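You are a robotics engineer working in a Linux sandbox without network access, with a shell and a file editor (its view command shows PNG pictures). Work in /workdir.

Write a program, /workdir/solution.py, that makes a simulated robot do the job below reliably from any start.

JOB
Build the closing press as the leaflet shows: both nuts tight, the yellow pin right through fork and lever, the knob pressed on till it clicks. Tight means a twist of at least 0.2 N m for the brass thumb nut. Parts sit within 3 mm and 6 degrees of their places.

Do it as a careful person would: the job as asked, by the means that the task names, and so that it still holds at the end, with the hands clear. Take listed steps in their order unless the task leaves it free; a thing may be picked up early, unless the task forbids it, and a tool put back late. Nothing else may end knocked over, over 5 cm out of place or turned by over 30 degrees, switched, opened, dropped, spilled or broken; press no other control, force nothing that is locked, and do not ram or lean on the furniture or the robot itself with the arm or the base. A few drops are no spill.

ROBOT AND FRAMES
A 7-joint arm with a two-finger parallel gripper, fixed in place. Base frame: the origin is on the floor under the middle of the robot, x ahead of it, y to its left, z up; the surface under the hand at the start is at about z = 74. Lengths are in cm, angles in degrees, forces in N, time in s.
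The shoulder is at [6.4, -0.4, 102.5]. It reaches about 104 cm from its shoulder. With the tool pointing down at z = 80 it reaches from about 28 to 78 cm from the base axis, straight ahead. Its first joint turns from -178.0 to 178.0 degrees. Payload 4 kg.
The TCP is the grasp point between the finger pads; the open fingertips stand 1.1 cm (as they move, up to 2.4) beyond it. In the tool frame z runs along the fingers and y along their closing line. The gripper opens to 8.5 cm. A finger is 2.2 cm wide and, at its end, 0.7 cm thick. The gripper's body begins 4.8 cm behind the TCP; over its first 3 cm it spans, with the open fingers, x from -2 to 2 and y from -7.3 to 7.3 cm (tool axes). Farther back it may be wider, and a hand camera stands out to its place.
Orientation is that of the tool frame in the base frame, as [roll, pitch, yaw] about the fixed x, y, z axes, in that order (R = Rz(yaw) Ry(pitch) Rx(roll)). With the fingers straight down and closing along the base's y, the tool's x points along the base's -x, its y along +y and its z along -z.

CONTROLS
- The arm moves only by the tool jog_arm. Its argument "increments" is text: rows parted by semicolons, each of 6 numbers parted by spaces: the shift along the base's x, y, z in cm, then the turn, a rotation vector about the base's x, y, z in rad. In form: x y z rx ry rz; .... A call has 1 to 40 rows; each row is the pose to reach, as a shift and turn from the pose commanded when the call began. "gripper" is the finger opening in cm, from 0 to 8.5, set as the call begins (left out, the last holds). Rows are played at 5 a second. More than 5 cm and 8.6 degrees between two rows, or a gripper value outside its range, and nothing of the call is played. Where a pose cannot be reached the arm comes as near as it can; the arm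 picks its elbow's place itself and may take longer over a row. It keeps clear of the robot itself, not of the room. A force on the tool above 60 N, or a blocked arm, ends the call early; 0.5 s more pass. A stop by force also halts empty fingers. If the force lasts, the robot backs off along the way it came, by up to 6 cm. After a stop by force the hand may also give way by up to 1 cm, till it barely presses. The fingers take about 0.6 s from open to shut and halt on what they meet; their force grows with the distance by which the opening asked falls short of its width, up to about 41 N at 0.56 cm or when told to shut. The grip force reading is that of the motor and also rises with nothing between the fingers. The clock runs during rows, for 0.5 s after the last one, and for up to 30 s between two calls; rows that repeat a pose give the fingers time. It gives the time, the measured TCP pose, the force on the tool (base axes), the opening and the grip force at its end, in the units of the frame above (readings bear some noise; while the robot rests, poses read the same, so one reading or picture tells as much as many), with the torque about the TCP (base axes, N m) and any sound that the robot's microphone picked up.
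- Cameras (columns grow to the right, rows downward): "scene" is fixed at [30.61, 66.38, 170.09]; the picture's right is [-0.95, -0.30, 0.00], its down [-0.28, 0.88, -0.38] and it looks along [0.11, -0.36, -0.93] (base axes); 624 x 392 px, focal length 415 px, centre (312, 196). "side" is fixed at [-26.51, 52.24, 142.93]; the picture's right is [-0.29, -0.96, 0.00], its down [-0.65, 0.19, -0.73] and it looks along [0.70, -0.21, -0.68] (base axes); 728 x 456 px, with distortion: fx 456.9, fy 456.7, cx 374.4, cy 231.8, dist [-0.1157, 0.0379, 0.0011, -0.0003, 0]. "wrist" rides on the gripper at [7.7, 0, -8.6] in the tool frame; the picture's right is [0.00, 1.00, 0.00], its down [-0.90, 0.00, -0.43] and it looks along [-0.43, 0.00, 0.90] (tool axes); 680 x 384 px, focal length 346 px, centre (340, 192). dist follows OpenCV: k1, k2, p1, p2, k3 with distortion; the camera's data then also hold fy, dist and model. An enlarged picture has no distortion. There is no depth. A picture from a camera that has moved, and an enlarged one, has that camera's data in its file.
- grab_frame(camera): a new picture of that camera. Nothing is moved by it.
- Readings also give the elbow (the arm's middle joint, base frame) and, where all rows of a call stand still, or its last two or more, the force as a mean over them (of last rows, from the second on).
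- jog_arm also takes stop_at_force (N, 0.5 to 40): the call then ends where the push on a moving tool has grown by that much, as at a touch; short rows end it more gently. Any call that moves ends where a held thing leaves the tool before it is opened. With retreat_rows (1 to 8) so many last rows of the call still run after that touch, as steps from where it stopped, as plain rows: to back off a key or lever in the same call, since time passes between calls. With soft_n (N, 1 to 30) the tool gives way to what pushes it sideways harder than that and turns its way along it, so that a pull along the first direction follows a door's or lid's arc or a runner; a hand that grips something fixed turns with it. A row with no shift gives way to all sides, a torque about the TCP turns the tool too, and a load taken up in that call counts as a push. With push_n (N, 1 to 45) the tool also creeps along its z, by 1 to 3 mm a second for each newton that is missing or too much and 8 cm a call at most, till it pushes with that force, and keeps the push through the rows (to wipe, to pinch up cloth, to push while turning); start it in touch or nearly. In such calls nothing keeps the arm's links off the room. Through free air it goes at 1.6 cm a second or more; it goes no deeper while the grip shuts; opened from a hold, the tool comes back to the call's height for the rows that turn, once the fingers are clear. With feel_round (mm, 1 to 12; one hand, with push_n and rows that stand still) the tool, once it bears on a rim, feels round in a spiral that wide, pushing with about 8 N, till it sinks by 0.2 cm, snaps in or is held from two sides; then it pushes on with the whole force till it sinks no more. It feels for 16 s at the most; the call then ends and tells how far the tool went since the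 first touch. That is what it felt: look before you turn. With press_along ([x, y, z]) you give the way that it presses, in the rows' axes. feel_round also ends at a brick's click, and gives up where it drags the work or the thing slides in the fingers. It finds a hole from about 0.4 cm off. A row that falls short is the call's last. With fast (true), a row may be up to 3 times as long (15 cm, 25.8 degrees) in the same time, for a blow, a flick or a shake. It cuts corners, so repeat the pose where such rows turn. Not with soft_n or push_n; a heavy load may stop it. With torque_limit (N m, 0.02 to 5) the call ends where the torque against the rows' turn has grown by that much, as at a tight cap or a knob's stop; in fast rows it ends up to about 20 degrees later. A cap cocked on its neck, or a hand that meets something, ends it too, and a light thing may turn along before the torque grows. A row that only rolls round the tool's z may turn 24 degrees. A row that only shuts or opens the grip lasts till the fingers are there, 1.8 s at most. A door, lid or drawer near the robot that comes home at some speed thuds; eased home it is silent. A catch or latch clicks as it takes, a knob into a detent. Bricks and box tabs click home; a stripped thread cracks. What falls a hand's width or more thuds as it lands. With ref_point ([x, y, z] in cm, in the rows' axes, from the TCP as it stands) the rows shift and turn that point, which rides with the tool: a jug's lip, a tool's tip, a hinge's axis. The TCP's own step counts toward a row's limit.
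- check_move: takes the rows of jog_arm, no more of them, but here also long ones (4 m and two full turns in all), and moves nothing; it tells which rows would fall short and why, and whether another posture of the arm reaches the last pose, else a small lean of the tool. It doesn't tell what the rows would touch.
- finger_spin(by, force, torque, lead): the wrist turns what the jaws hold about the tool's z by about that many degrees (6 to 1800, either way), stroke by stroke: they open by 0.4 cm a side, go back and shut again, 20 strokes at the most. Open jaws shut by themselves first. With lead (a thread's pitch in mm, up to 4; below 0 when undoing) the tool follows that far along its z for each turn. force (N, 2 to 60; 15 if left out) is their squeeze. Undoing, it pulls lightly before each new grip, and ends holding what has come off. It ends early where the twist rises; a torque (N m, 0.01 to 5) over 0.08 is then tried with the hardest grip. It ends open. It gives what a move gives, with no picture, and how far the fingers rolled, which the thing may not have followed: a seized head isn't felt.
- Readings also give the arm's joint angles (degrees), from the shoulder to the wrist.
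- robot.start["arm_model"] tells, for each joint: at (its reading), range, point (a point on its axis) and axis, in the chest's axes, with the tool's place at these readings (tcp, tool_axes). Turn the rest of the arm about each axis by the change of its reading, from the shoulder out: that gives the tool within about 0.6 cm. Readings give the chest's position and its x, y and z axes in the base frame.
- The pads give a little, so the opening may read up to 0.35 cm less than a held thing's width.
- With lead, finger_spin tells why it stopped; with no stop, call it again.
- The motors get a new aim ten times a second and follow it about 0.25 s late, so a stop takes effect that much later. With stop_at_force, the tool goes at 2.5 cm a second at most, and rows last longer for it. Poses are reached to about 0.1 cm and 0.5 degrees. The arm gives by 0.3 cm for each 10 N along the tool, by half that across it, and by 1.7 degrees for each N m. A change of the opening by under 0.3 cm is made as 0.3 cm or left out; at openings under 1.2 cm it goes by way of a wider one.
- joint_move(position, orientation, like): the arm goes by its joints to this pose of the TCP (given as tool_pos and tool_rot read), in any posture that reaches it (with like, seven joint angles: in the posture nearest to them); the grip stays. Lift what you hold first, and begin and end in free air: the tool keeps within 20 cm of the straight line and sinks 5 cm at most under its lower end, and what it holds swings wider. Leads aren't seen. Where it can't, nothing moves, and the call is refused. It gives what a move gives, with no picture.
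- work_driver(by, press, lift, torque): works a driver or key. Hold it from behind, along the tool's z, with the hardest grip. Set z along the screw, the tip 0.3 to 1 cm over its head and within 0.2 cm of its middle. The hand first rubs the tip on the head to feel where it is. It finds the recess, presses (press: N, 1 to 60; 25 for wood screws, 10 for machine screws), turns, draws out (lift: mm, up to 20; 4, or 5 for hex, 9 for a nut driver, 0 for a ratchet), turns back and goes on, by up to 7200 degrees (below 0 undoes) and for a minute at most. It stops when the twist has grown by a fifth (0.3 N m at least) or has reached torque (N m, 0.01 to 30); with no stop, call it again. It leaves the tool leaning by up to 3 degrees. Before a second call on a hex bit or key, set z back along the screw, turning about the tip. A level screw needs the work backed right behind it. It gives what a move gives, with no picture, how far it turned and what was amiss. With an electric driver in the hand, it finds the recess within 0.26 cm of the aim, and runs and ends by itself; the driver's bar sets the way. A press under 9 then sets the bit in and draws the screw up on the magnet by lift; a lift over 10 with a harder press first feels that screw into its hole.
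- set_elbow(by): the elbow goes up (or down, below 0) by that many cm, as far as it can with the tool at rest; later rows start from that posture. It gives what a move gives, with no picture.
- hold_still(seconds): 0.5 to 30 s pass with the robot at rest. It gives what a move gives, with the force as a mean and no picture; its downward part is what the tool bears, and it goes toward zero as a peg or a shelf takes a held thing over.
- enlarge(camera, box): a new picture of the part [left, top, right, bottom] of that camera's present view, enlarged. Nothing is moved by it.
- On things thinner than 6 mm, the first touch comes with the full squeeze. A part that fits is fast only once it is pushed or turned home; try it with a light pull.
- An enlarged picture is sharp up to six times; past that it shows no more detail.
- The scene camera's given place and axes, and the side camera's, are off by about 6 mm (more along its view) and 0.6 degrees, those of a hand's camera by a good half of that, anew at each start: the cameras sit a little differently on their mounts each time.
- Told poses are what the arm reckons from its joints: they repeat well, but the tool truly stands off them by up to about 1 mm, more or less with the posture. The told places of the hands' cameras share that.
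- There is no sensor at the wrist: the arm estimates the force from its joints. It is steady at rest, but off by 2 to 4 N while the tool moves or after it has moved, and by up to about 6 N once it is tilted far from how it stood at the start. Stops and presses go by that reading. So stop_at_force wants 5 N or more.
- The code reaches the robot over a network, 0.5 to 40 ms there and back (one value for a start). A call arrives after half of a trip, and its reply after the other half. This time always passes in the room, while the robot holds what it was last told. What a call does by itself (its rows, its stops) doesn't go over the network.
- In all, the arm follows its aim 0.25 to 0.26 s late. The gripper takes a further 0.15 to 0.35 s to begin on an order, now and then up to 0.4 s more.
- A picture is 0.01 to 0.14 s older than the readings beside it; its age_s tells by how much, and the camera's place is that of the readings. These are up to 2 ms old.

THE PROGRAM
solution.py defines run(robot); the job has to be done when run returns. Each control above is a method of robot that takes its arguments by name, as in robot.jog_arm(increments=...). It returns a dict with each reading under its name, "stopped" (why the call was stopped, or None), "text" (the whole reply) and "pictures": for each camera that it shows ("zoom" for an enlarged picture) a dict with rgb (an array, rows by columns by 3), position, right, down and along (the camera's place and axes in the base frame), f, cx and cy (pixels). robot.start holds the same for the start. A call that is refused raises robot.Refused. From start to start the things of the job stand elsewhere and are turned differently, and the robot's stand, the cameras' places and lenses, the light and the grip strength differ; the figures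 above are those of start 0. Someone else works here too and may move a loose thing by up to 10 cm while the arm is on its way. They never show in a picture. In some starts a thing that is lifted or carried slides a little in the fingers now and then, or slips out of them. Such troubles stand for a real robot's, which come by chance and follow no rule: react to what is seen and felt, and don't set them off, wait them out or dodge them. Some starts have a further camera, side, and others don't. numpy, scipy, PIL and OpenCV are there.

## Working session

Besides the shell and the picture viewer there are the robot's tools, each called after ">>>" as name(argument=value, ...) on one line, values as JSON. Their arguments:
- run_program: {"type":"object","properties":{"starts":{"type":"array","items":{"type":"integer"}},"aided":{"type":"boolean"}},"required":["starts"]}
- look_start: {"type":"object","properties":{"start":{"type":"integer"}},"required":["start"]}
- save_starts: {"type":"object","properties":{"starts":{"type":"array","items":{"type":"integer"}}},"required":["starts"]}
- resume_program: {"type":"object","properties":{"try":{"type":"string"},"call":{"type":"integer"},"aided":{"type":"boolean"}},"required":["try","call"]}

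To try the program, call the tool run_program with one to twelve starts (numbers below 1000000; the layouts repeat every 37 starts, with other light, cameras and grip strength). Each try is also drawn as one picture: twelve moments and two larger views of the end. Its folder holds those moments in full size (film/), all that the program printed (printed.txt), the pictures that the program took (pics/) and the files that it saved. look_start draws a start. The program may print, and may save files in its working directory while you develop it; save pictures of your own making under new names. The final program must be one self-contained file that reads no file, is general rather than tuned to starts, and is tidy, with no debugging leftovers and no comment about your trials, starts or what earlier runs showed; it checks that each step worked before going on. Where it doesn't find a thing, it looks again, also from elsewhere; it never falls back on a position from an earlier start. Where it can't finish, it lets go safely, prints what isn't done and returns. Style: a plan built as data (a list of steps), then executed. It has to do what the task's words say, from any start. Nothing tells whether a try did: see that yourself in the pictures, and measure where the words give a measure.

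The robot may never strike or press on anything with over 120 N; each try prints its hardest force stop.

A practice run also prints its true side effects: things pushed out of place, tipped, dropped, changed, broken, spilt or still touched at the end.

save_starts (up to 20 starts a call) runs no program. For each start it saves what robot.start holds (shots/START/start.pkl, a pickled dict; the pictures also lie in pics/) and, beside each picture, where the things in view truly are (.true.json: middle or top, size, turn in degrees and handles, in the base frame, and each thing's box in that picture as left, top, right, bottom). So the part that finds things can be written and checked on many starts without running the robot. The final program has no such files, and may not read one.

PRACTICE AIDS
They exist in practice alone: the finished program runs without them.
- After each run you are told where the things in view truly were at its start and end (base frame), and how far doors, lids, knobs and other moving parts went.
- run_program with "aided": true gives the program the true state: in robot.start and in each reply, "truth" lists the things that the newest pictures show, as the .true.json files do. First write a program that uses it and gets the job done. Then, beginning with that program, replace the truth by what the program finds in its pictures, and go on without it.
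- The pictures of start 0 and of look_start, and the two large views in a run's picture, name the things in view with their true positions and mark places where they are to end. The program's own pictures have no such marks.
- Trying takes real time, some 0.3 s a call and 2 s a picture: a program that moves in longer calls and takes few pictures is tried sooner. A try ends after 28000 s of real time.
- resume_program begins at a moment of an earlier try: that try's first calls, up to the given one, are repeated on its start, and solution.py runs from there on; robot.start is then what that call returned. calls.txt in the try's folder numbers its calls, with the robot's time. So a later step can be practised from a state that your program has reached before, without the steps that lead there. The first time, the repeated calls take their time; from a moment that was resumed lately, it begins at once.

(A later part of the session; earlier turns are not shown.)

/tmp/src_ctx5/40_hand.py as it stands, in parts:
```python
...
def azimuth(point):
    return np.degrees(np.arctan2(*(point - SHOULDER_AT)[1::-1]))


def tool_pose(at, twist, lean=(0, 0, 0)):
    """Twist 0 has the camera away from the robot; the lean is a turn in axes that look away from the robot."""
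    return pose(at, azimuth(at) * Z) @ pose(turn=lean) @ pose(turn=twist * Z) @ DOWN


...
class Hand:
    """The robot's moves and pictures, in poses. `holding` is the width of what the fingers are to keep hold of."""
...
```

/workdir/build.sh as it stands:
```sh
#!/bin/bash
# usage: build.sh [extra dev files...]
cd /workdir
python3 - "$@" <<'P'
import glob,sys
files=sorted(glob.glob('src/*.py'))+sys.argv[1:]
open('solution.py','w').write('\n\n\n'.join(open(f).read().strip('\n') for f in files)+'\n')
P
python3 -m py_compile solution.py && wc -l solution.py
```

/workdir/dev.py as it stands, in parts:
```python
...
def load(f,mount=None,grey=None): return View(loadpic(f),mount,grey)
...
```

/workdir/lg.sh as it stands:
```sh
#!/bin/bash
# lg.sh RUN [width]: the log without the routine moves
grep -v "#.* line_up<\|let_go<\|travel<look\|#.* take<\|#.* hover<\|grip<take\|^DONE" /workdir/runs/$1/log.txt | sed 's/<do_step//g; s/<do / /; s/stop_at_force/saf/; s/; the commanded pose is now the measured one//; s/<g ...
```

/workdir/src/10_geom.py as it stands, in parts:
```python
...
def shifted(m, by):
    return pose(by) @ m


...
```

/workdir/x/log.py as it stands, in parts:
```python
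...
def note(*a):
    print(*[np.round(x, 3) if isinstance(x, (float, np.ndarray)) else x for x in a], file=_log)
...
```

```bash
cd /workdir && ./lg.sh 032_start17 170 | sed -n '/^STEP 13/,$p' | grep -v "lever score 0.00" | head -48; ./lg.sh 032_start14 230 | sed -n '/^STEP 7/,$p' | head -40
```

```text
STEP 13 knob onto the lever call 521
 fit175 measure knob score 0.84 n139 d[ 0.05 0.08 -0.02] r[0. 0. 0.] truth-fit [-0.06 -0.01 0.19] tilt 0 yaw 149.0
 fit176 measure knob score 0.84 n139 d[ 0.05 0.08 -0.03] r[0. 0. 0.] truth-fit [-0.05 -0. 0.2 ] tilt 0 yaw 149.0
 grip fetch knob cost 28 pick [12. -0. -0.] place [-12. -0. 0.] r 40.729 18530 cpu 0.575
 fit177 hover knob score 0.99 n193 d[-0.07 -0.15 0. ] r[0. 0. 0.] truth-fit [0.01 0.14 0.19] tilt 0 yaw 149.0
 fit178 check_hold knob score 0.75 n186 d[ 0.06 0. -0.01] r[ 0. 0. -0.] inhand err [ 0.09 0.04 -0.12] at [0.15 0.04 1.4 ] tilt 0
 fit179 check_hold knob score 0.99 n188 d[ 0.13 0.02 -0.1 ] r[ 0. 0. -0.] inhand err [ 0.02 0.02 -0.03] at [0.15 0.04 1.4 ] tilt 0
 fit180 check_hold knob score 0.97 n186 d[ 0.02 -0. 0.01] r[ 0. -0. -0.] inhand err [ 0.02 0. -0.05] at [0.16 0.02 1.39] tilt 0
 fit181 check_hold knob score 0.99 n186 d[ 0.04 -0. 0. ] r[ 0. -0. -0.] inhand err [-0. 0. -0.04] at [0.16 0.02 1.39] tilt 0
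 #540 t1264 advance<work_in<insert {'saf': 7} p[30.74, 38.51, 91.37] F[-1.7, 2.0, 3.1] w2.63 q3=13 q7=-5 stopped in row 9: touch 
left 0.845
 #541 t1277 bear<work_in<insert {'push_n': 8, 'feel_round': 3} p[30.51, 38.79, 90.32] F[-1.8, 2.3, 1.8] w2.63 q3=12 q7=-6 stopped in row 5: it sank and bears again, or is
 #542 t1279 advance<work_in<insert {'saf': 12} p[30.51, 38.84, 90.74] F[-2.0, 1.9, -1.0] w2.63 q3=12 q7=-6 
left 0.215
 fit185 inspect knob score 0.77 n116 d[-0.07 -0.32 -0.01] r[0. 0. 0.] truth-fit [-0.1 -0. 0.03] tilt 1 yaw 117.0
 #551 t1297 come_to<press_on p[30.88, 38.63, 94.93] F[-0.5, 2.5, -2.7] w0.0 q3=-19 q7=70 
 #552 t1303 advance<press_on {'saf': 22} p[30.78, 38.58, 92.42] F[-1.7, 3.1, 2.5] w0.0 q3=-19 q7=69 stopped in row 27: touch {'heard': 'snap'}
 #553 t1305 advance<press_on {'saf': 40} p[30.86, 38.58, 93.8] F[-1.8, 2.5, -0.6] w0.0 q3=-19 q7=69 
 fit189 inspect knob score 0.74 n117 d[-0.03 -0.3 -0.12] r[0. 0. 0.] truth-fit [-0.09 0.05 0.04] tilt 1 yaw 118.0
 fit190 inspect knob score 0.46 n120 d[ 0.21 0.04 -0.13] r[0. 0. 0.] truth-fit [-0.16 0.46 -0.75] tilt 1 yaw 118.0
 fit191 inspect knob score 0.44 n121 d[-0.13 -0.15 -0.61] r[0. 0. 0.] truth-fit [-0.26 0.08 -1.07] tilt 1 yaw 118.0
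verdict (array([-0.19, 0.23, -0.12]), np.float64(3.2275891110254513e-16))
 fit194 inspect knob score 0.83 n117 d[-0.02 -0.28 -0.13] r[0. 0. 0.] truth-fit [-0.09 0.07 0.05] tilt 1 yaw 118.0
 #564 t1321 come_to<press_on p[30.83, 38.59, 94.84] F[-2.1, 3.5, -0.3] w0.0 q3=26 q7=90 
 #565 t1327 advance<press_on {'saf': 22} p[30.86, 38.58, 92.42] F[-2.1, 2.2, 2.0] w0.0 q3=24 q7=91 stopped in row 26: touch 
 #566 t1328 advance<press_on {'saf': 40} p[30.86, 38.65, 93.79] F[-1.8, 2.5, -1.7] w0.0 q3=24 q7=90 
 fit198 inspect knob score 0.80 n117 d[-0.04 -0.33 -0.13] r[0. 0. 0.] truth-fit [-0.06 0.02 -0.06] tilt 1 yaw 118.0
verdict (array([-0.21, 0.26, -0.13]), np.float64(3.2275891110254513e-16))
 fit201 inspect knob score 0.81 n117 d[-0.03 -0.32 -0.13] r[0. 0. 0.] truth-fit [-0.07 0.03 -0.05] tilt 1 yaw 118.0
 #577 t1346 come_to<press_on p[30.92, 38.58, 94.82] F[-1.6, 4.8, -1.2] w0.0 q3=25 q7=89 
 #578 t1352 advance<press_on {'saf': 22} p[30.87, 38.62, 92.42] F[-2.5, 2.2, 1.4] w0.0 q3=25 q7=90 stopped in row 26: touch 
 #579 t1354 advance<press_on {'saf': 40} p[30.87, 38.65, 93.74] F[-1.1, 2.8, -2.1] w0.0 q3=25 q7=90 
 fit205 inspect knob score 0.78 n117 d[-0.02 -0.36 -0.17] r[0. 0. 0.] truth-fit [-0.04 0.11 -0.01] tilt 1 yaw 118.0
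verdict (array([-0.24, 0.27, -0.17]), np.float64(3.2275891110254513e-16))
 fit208 inspect knob score 0.80 n117 d[-0.01 -0.36 -0.11] r[0. 0. 0.] truth-fit [-0.03 0.12 -0.07] tilt 1 yaw 118.0
 #590 t1371 come_to<press_on p[30.87, 38.63, 94.86] F[-2.1, 2.7, -0.3] w0.0 q3=26 q7=89 
 #591 t1377 advance<press_on {'saf': 22} p[30.82, 38.58, 92.41] F[-3.1, 1.1, 3.5] w0.0 q3=25 q7=90 stopped in row 26: touch 
 #592 t1379 advance<press_on {'saf': 40} p[30.86, 38.65, 93.76] F[-0.6, 3.1, 0.2] w0.0 q3=25 q7=89 
 fit212 inspect knob score 0.64 n115 d[-0.19 -0.1 -0.48] r[0. 0. 0.] truth-fit [-0.34 0.17 0.29] tilt 1 yaw 118.0
 fit213 inspect knob score 0.44 n120 d[ 0.24 -0.02 -0.18] r[0. 0. 0.] truth-fit [-0.09 0.53 -0.8 ] tilt 1 yaw 118.0
 fit214 inspect knob score 0.42 n124 d[ 0.14 -0.11 0.07] r[0. 0. 0.] truth-fit [-0.1 0.4 -1.85] tilt 1 yaw 118.0
verdict (array([ 0.06, 0.21, -0.48]), np.float64(3.2275891110254513e-16))
 fit217 inspect knob score 0.72 n117 d[-0.01 -0.37 -0.12] r[0. 0. 0.] truth-fit [-0.03 0.11 -0.07] tilt 1 yaw 118.0
 fit218 inspect knob score 0.49 n120 d[0.24 0. 0.03] r[0. 0. 0.] truth-fit [-0.11 0.55 -1.01] tilt 1 yaw 118.0
 fit219 inspect knob score 0.41 n124 d[ 0.11 -0.08 0.12] r[0. 0. 0.] truth-fit [-0.14 0.4 -1.9 ] tilt 1 yaw 118.0
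 #603 t1396 come_to<press_on p[30.88, 38.63, 94.89] F[-2.2, 2.8, -1.3] w0.0 q3=26 q7=90 
 #604 t1402 advance<press_on {'saf': 22} p[30.85, 38.64, 92.41] F[-2.3, 1.5, 2.1] w0.0 q3=24 q7=90 stopped in row 28: touch 
 #605 t1404 advance<press_on {'saf': 40} p[30.9, 38.62, 93.78] F[-1.5, 3.4, -1.8] w0.0 q3=24 q7=89 
STEP 7 bridge onto the posts call 299
 fit103 measure bridge score 0.91 n1268 d[ 0.02 -0. -0.03] r[0. 0. 0.] truth-fit [0.11 0.08 0. ] tilt 0 yaw -87.0
 fit104 measure bridge score 0.91 n1259 d[ 0.02 -0. -0.07] r[-0.1 0.4 0. ] truth-fit [0.11 0.08 0.03] tilt 0 yaw -87.0
 grip fetch bridge cost 17 pick [-31. -0. 0.] place [-8. -0. 0.] r 47.12 13391 cpu 0.004
 fit105 hover bridge score 0.87 n358 d[-0.01 0.02 0. ] r[ 0. 0. -0.1] truth-fit [0.12 0.06 0. ] tilt 0 yaw -87.0
 fit106 check_hold bridge score 0.88 n218 d[-0.01 -0.02 -0. ] r[-0.2 -0.2 0. ] inhand err [0.07 0. 0.04] at [-2.09 0.04 2.05] tilt 0
 fit107 check_hold bridge score 0.87 n218 d[-0.01 -0.02 -0.01] r[-0.2 -0.2 0. ] inhand err [0.06 0. 0.05] at [-2.09 0.04 2.05] tilt 0
 #313 t539 travel<line_up<insert p[46.43, 34.78, 96.79] F[0.6, -0.7, -0.7] w0.0 q3=8 q7=-20 stopped in row 7: the held thing left the tool 
TROUBLE the part slipped out of the fingers
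TROUBLE the arm did not get through (out of reach)
TROUBLE the arm did not get through (out of reach)
TROUBLE the arm did not get through (out of reach)
TROUBLE the arm did not get through (out of reach)
TROUBLE the arm did not get through (out of reach)
TROUBLE the arm did not get through (out of reach)
TROUBLE the arm did not get through (out of reach)
TROUBLE the arm did not get through (out of reach)
TROUBLE the arm did not get through (out of reach)
TROUBLE the arm did not get through (out of reach)
TROUBLE the arm did not get through (out of reach)
GAVE UP the bridge does not go into its place
TROUBLE the arm did not get through (out of reach)
```

```bash
cd /workdir && sed -n '/^TROUBLE the part slipped/,$p' runs/032_start14/log.txt | cut -c1-330 | head -14; sed -n '310,325p' runs/032_start14/calls.txt; python3 - <<'E'
import pickle,numpy as np
d=pickle.load(open('runs/032_start14/state_7.pkl','rb')); print(d['frame'].round(2), d['ceiling'])
s=pickle.load(open('shots/14/start.pkl','rb')); print(s['joint angles'], s['tool_pos']); 
for j in s['arm_model']['joints'] if isinstance(s['arm_model'],dict) and 'joints' in s['arm_model'] else [s['arm_model']]: print(j)
E
```

```text
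TROUBLE the part slipped out of the fingers
  #183 t327  grip<let_go<recover<do {'gripper': 4.0} p[40.31, 55.68, 96.73] F[-1.2, 0.9, -1.4] w3.99 q3=-21 q7=74  
  #184 t328  let_go<recover<do  p[40.31, 55.71, 99.23] F[-0.4, 0.5, -0.2] w3.99 q3=-21 q7=74  
 fit46 inspect base score 0.00 n0 d[-0. -0.  0.] r[0. 0. 0.] 
 fit47 inspect base score 0.00 n0 d[-0. -0.  0.] r[0. 0. 0.] 
 fit48 inspect ram bar score 0.34 n688 d[ 0.   -0.15  0.15] r[-0.   0.4  0.2] truth-fit [-6.66 12.8  -5.36] tilt 7 yaw 132.0
 fit49 inspect ram bar score 0.31 n710 d[ 0.06  0.01 -0.27] r[-0.4  1.5 -0.5] truth-fit [-6.51 12.87 -5.74] tilt 7 yaw 132.0
 fit50 inspect ram bar score 0.28 n726 d[-0.08  0.22 -0.54] r[ 1.2 -0.1 -0. ] truth-fit [-6.46 13.13 -6.27] tilt 7 yaw 132.0
 fit51 inspect ram bar score 0.24 n775 d[ 0.06 -0.04  0.08] r[ 0.8  0.5 -0.8] truth-fit [-6.55 12.84 -7.69] tilt 7 yaw 132.0
 fit52 inspect ram bar score 0.24 n784 d[-0.06  0.12 -0.35] r[ 0.5 -1.3  1.6] truth-fit [-6.51 13.04 -8.06] tilt 7 yaw 132.0
 fit53 inspect ram bar score 0.23 n828 d[ 0.02  0.05 -0.11] r[-0.5 -0.5 -1.7] truth-fit [-6.51 12.93 -9.1 ] tilt 7 yaw 132.0
 fit54 inspect ram bar score 0.23 n852 d[-0.04  0.07 -0.3 ] r[0.2 3.1 0.3] truth-fit [-6.54 12.98 -9.71] tilt 7 yaw 132.0
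 fit55 inspect ram bar score 0.24 n873 d[ 0.02 -0.11  0.17] r[ 1.4 -1.5 -0.7] truth-fit [ -6.62  12.82 -10.98] tilt 7 yaw 132.0
 fit56 inspect ram bar score 0.23 n879 d[ 0.   -0.06  0.2 ] r[ 1.5 -0.2  1.2] truth-fit [ -6.6   12.86 -11.81] tilt 7 yaw 132.0
310 535.9 s jog_arm
311 536.8 s jog_arm
312 536.8 s enlarge
313 538.9 s jog_arm
314 540.6 s jog_arm
315 541.7 s jog_arm
316 544.4 s jog_arm
317 545.2 s set_elbow
318 545.2 s enlarge
319 546.0 s jog_arm
320 546.8 s set_elbow
321 547.5 s jog_arm
322 548.4 s set_elbow
323 549.1 s jog_arm
324 549.9 s jog_arm
325 550.6 s jog_arm
[[ 0.71  0.71  0.   42.66]
 [-0.71  0.71  0.   50.49]
 [ 0.    0.    1.   74.01]
 [ 0.    0.    0.    1.  ]] 96.75403880614141
[-5.5, 18.3, -43.7, 87.5, 12.7, 79.3, 141.0] [42.21, 18.09, 105.88]
{'at': [-5.52, 18.35, -43.68, 87.53, 12.7, 79.32, 141.0], 'range': [[-175.0, 175.0], [-126.0, 126.0], [-175.0, 175.0], [2.0, 145.0], [-175.0, 175.0], [-117.0, 117.0], [-175.0, 175.0]], 'point': [[6.0, 0.0, -12.84], [5.95, -0.54, 0.0], [12.48, -1.81, 19.97], [18.7, -1.95, 40.08], [34.22, 11.46, 36.33], [42.29, 18.04, 34.35], [42.24, 18.06, 17.6]], 'axis': [[0.0, 0.0, 1.0], [0.0963, 0.9954, 0.0], [-0.3133, 0.0303, -0.9492], [-0.5828, 0.783, 0.2174], [-0.7625, -0.6195, 0.1866], [-0.6303, 0.7763, 0.0014], [0.0019, -0.0003, 1.0]], 'slides': [False, False, False, False, False, False, False], 'tcp': [42.22, 18.06, 3.4], 'tool_axes': [[-1.0, -0.0012, 0.0019], [-0.0012, 1.0, 0.0003], [-0.0019, 0.0003, -1.0]]}
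```

```bash
cd /workdir && sed -n '/^STEP 7/,$p' runs/032_start14/log.txt | grep "#" | cut -c1-330 | sed -n '8,22p'; python3 - <<'E'
import pickle,numpy as np
for st in (0,14,3):
    s=pickle.load(open(f'shots/{st}/start.pkl','rb')); print({k:v for k,v in s.items() if k not in ('pictures','arm_model','truth')})
E
```

```text
  #324 t550  let_go<recover<do  p[32.68, 50.44, 97.96] F[-0.2, 1.5, 0.9] w8.51 q3=50 q7=-94  {'out of reach, approached as far as the arm can': "row 1 (row 1: the arm would meet the robot's body; short by 0.8 cm and 0.0 degrees)"}
  #333 t556  let_go<recover<do  p[32.04, 50.84, 97.89] F[0.9, 0.5, -0.1] w8.51 q3=45 q7=-103  {'out of reach, approached as far as the arm can': "row 1 (row 1: the arm would meet the robot's body; short by 0.8 cm and 0.0 degrees)"}
  #342 t562  let_go<recover<do  p[32.02, 50.84, 97.98] F[-0.2, 1.9, 0.2] w8.51 q3=46 q7=-103  {'out of reach, approached as far as the arm can': "row 1 (row 1: the arm would meet the robot's body; short by 0.7 cm and 0.0 degrees)"}
  #351 t569  let_go<recover<do  p[32.18, 50.79, 97.9] F[0.1, 1.2, 2.0] w8.51 q3=45 q7=-102  {'out of reach, approached as far as the arm can': "row 1 (row 1: the arm would meet the robot's body; short by 0.8 cm and 0.0 degrees)"}
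  #360 t575  let_go<recover<do  p[32.03, 50.83, 97.99] F[0.3, -0.8, -0.3] w8.51 q3=45 q7=-103  {'out of reach, approached as far as the arm can': "row 1 (row 1: the arm would meet the robot's body; short by 0.7 cm and 0.0 degrees)"}
  #369 t581  let_go<recover<do  p[32.17, 50.82, 97.91] F[-0.9, -0.5, -0.2] w8.51 q3=45 q7=-103  {'out of reach, approached as far as the arm can': "row 1 (row 1: the arm would meet the robot's body; short by 0.8 cm and 0.0 degrees)"}
  #378 t588  let_go<recover<do  p[32.12, 50.74, 97.88] F[0.0, -0.2, 0.5] w8.51 q3=47 q7=-100  {'out of reach, approached as far as the arm can': "row 1 (row 1: the arm would meet the robot's body; short by 0.8 cm and 0.0 degrees)"}
  #387 t594  let_go<recover<do  p[32.35, 50.67, 97.86] F[-0.2, 0.4, 0.5] w8.51 q3=47 q7=-100  {'out of reach, approached as far as the arm can': "row 1 (row 1: the arm would meet the robot's body; short by 0.8 cm and 0.0 degrees)"}
  #396 t600  let_go<recover<do  p[32.33, 50.73, 97.95] F[-1.7, -0.1, 1.2] w8.51 q3=47 q7=-100  {'out of reach, approached as far as the arm can': "row 1 (row 1: the arm would meet the robot's body; short by 0.8 cm and 0.0 degrees)"}
  #405 t606  let_go<recover<do  p[32.18, 50.71, 98.0] F[-1.0, 1.5, 0.9] w8.51 q3=47 q7=-100  {'out of reach, approached as far as the arm can': "row 1 (row 1: the arm would meet the robot's body; short by 0.7 cm and 0.0 degrees)"}
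  #414 t612  let_go<recover<do  p[32.33, 50.67, 98.04] F[-0.4, -0.8, 0.4] w8.51 q3=47 q7=-100  {'out of reach, approached as far as the arm can': "row 1 (row 1: the arm would meet the robot's body; short by 0.7 cm and 0.0 degrees)"}
  #415 t613  let_go<recover  p[32.33, 50.67, 98.04] F[-0.6, -0.9, 0.4] w8.51 q3=47 q7=-100  {'out of reach, approached as far as the arm can': "row 1 (row 1: the arm would meet the robot's body; short by 0.8 cm and 0.0 degrees)"}
{'stopped': None, 'text': 'time_s: 0.0\ntool_pos: [33.93, 31.08, 105.96]\ntool_rot: [179.9, 0.1, 180.0]\nwrist_force: [0.0, 0.0, 0.0]\nmoment: [0.0, 0.0, 0.0]\nwidth: 8.51\ngrasp_force: 0.1\njoint angles: [48.8, 15.0, 1.3, 86.4, -0.3, 78.5, 132.4]\nelbow: [13.6, 7.89, 143.12]\nchest position: [0.01, -0.0, 102.47]\nchest axes: [[1.0, 0.0, 0.0], [0.0, 1.0, 0.0], [0.0, 0.0, 1.0]]', 'time_s': 0.0, 'tool_pos': [33.93, 31.08, 105.96], 'tool_rot': [179.9, 0.1, 180.0], 'wrist_force': [0.0, 0.0, 0.0], 'moment': [0.0, 0.0, 0.0], 'width': 8.51, 'grasp_force': 0.1, 'joint angles': [48.8, 15.0, 1.3, 86.4, -0.3, 78.5, 132.4], 'elbow': [13.6, 7.89, 143.12], 'chest position': [0.01, -0.0, 102.47], 'chest axes': [[1.0, 0.0, 0.0], [0.0, 1.0, 0.0], [0.0, 0.0, 1.0]]}
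{'stopped': None, 'text': 'time_s: 0.0\ntool_pos: [42.21, 18.09, 105.88]\ntool_rot: [-180.0, -0.1, -179.9]\nwrist_force: [0.0, 0.0, 0.0]\nmoment: [0.0, 0.0, 0.0]\nwidth: 8.51\ngrasp_force: 0.1\njoint angles: [-5.5, 18.3, -43.7, 87.5, 12.7, 79.3, 141.0]\nelbow: [18.69, -1.88, 142.58]\nchest position: [-0.01, 0.0, 102.47]\nchest axes: [[1.0, 0.0004, 0.0], [-0.0004, 1.0, 0.0], [0.0, 0.0, 1.0]]', 'time_s': 0.0, 'tool_pos': [42.21, 18.09, 105.88], 'tool_rot': [-180.0, -0.1, -179.9], 'wrist_force': [0.0, 0.0, 0.0], 'moment': [0.0, 0.0, 0.0], 'width': 8.51, 'grasp_force': 0.1, 'joint angles': [-5.5, 18.3, -43.7, 87.5, 12.7, 79.3, 141.0], 'elbow': [18.69, -1.88, 142.58], 'chest position': [-0.01, 0.0, 102.47], 'chest axes': [[1.0, 0.0004, 0.0], [-0.0004, 1.0, 0.0], [0.0, 0.0, 1.0]]}
{'stopped': None, 'text': 'time_s: 0.0\ntool_pos: [45.94, 1.92, 107.16]\ntool_rot: [-179.9, 0.1, 180.0]\nwrist_force: [0.0, 0.0, 0.0]\nmoment: [0.0, 0.0, 0.0]\nwidth: 8.52\ngrasp_force: 0.1\njoint angles: [128.9, -39.8, 83.8, 89.3, 39.8, 94.5, 136.8]\nelbow: [23.5, -19.89, 135.19]\nchest position: [0.01, -0.01, 102.49]\nchest axes: [[1.0, -0.0002, 0.0], [0.0002, 1.0, 0.0], [0.0, 0.0, 1.0]]', 'time_s': 0.0, 'tool_pos': [45.94, 1.92, 107.16], 'tool_rot': [-179.9, 0.1, 180.0], 'wrist_force': [0.0, 0.0, 0.0], 'moment': [0.0, 0.0, 0.0], 'width': 8.52, 'grasp_force': 0.1, 'joint angles': [128.9, -39.8, 83.8, 89.3, 39.8, 94.5, 136.8], 'elbow': [23.5, -19.89, 135.19], 'chest position': [0.01, -0.01, 102.49], 'chest axes': [[1.0, -0.0002, 0.0], [0.0002, 1.0, 0.0], [0.0, 0.0, 1.0]]}
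```

```bash
cd /workdir && python3 - <<'E'
import re,glob,collections,numpy as np
D=collections.defaultdict(list)
for f in glob.glob('runs/032_*/log.txt'):
    L=[l for l in open(f) if ' check_hold ' in l and l.startswith(' fit')]
    for a,b in zip(L[::2],L[1::2]):
        m=[re.search(r'check_hold (.*?) score ([\d.]+)',x) for x in (a,b)]
        D[m[0].group(1)].append(max(float(k.group(2)) for k in m))
for k,v in D.items(): print(k,len(v),np.sort(v)[:6],np.median(v))
E
cat > x/esc.py <<'E'
def run(robot):
    r = robot.start; print(r['joint angles'], r['elbow'], r['tool_pos'], r['tool_rot'])
    for k, row in enumerate(['3 0 0 0 0 0', '-3 0 0 0 0 0', '0 3 0 0 0 0', '0 -3 0 0 0 0', '0 0 3 0 0 0', '0 0 -3 0 0 0', '0 0 0 0 0 0.14', '0 0 0 0 0 -0.14', '0 0 0 0.14 0 0', '0 0 0 -0.14 0 0', '0 0 0 0 0.14 0', '0 0 0 0 -0.14 0']):
        print(row, '->', robot.check_move(increments=row)['text'][:110].replace('\n', ' '))
    for by in (10, -3, 10):
        r = robot.set_elbow(by=by); print(by, r['joint angles'], r['elbow'], r['stopped'], [(k, v) for k, v in r.items() if 'elbow' in k and k != 'elbow'])
    h = Hand(robot); h.note(r); h.aim = h.tool
    at = shifted(h.tool, 4 * Z)[:3, 3]; g = tool_pose(at, -90)
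    try:
        r = robot.joint_move(position=at.tolist(), orientation=Rotation.from_matrix(g[:3, :3]).as_euler('xyz', degrees=True).tolist(), like=[azimuth(at) - 10, 20, -10, 70, 0, 90, -90])
        print('jm', r['joint angles'], r['elbow'], r['stopped'], r['time_s'])
    except robot.Refused as e: print('refused', e)
E
./build.sh x/esc.py
```

```text
thumb nut 38 [0.71 0.77 0.78 0.78 0.78 0.78] 0.83
die 22 [0.83 0.88 0.88 0.88 0.89 0.9 ] 0.93
spring 40 [0.45 0.48 0.55 0.57 0.58 0.58] 0.68
ram bar 21 [0.9  0.92 0.92 0.92 0.92 0.93] 0.94
punch 18 [0.8  0.82 0.83 0.83 0.85 0.85] 0.87
spacer 36 [0.74 0.76 0.81 0.82 0.83 0.84] 0.9
bridge 17 [0.83 0.86 0.87 0.87 0.87 0.88] 0.89
push rod 19 [0.47 0.77 0.78 0.78 0.81 0.84] 0.89
lever 18 [0.81 0.83 0.85 0.85 0.88 0.91] 0.92
pin 18 [0.64 0.79 0.8  0.81 0.82 0.83] 0.865
knob 22 [0.89 0.9  0.93 0.93 0.94 0.94] 0.965
1676 solution.py
```

>>> resume_program(try="032_start14", call=324)

```text
start 14: the program ran to its end; ended at 556 s after 16 calls; force stops 0; side effects: none; picture: runs/033_start14/film.png
truly, at the start (base frame, cm): brass die middle [58.0, 31.7, 75.1], turned -131.0 degrees; ram bar middle [35.0, 69.7, 74.7], turned 125.0 degrees; black punch middle [55.7, 51.7, 75.9], turned 30.0 degrees; blue bridge middle [42.8, 26.6, 76.5], turned -87.0 degrees; push rod middle [31.0, 46.9, 75.9], turned 159.0 degrees; steel lever middle [27.1, 44.5, 75.4], turned 43.0 degrees; yellow pivot pin middle [52.4, 42.2, 74.6], turned -140.0 degrees; return spring middle [30.5, 51.6, 76.2], turned 93.0 degrees; red spacer middle [19.8, 44.5, 75.0], turned 100.0 degrees; return spring middle [12.9, 48.6, 76.2], turned 99.0 degrees; red spacer middle [31.8, 58.2, 75.0], turned -55.0 degrees; black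 ball knob middle [32.9, 32.7, 75.3], turned 72.0 degrees; brass thumb nut middle [23.4, 60.8, 74.7], turned 156.0 degrees; brass thumb nut middle [49.0, 53.9, 74.7], turned -155.0 degrees; pin rack middle [57.6, 40.0, 75.1], turned -45.0 degrees
truly, at the end (base frame, cm): brass die middle [42.7, 50.6, 75.9], turned -45.0 degrees; ram bar middle [42.7, 50.6, 80.8], turned 135.0 degrees; black punch middle [42.7, 50.5, 80.6], turned 77.0 degrees; blue bridge middle [43.7, 27.0, 75.4], turned -79.0 degrees; push rod middle [31.0, 46.9, 75.9], turned 159.0 degrees; steel lever middle [27.1, 44.5, 75.4], turned 43.0 degrees; yellow pivot pin middle [52.4, 42.2, 74.6], turned -140.0 degrees; return spring middle [46.6, 46.7, 77.8], turned 67.0 degrees; red spacer middle [38.8, 54.4, 82.5], turned 70.0 degrees; return spring middle [38.9, 54.4, 77.8], turned 78.0 degrees; red spacer middle [46.6, 46.7, 82.5], turned -131.0 degrees; black ball knob middle [32.9, 32.7, 75.3], turned 72.0 degrees; brass thumb nut middle [23.4, 60.8, 74.7], turned 156.0 degrees; brass thumb nut middle [15.0, 57.2, 74.7], turned -105.0 degrees; grey outlet spout middle [17.4, 73.8, 78.3], turned -45.0 degrees; pin rack middle [57.6, 40.0, 75.1], turned -45.0 degrees
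[111.3, 37.0, 50.1, 92.5, 8.9, 43.1, -93.7] [-2.61, 24.19, 135.81] [32.66, 50.46, 97.95] [-161.6, -34.2, -21.5]
3 0 0 0 0 0 -> every row is in reach
-3 0 0 0 0 0 -> would fall short: row 1 (row 1: the arm would meet the robot's body; short by 3.0 cm and 0.0 degrees; another 
0 3 0 0 0 0 -> every row is in reach
0 -3 0 0 0 0 -> would fall short: row 1 (row 1: the arm would meet the robot's body; short by 3.0 cm and 0.0 degrees; another 
0 0 3 0 0 0 -> would fall short: row 1 (row 1: the arm would meet the robot's body; short by 3.0 cm and 0.0 degrees; another 
0 0 -3 0 0 0 -> every row is in reach
0 0 0 0 0 0.14 -> would fall short: row 1 (row 1: the arm would meet the robot's body; short by 0.0 cm and 8.0 degrees; another 
0 0 0 0 0 -0.14 -> every row is in reach
0 0 0 0.14 0 0 -> would fall short: row 1 (row 1: the arm would meet the robot's body; short by 0.0 cm and 8.0 degrees; another 
0 0 0 -0.14 0 0 -> every row is in reach
0 0 0 0 0.14 0 -> every row is in reach
0 0 0 0 -0.14 0 -> would fall short: row 1 (row 1: the arm would meet the robot's body; short by 0.0 cm and 7.0 degrees; another 
10 [111.3, 37.0, 50.1, 92.5, 8.9, 43.1, -93.7] [-2.61, 24.19, 135.81] None []
-3 [111.3, 37.0, 50.1, 92.5, 8.9, 43.1, -93.7] [-2.61, 24.19, 135.81] None []
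10 [111.3, 37.0, 50.1, 92.5, 8.9, 43.1, -93.7] [-2.61, 24.19, 135.81] None []
jm [60.3, 37.9, -3.5, 57.2, 2.1, 85.0, -91.3] [19.31, 22.19, 135.7] None 555.5
```

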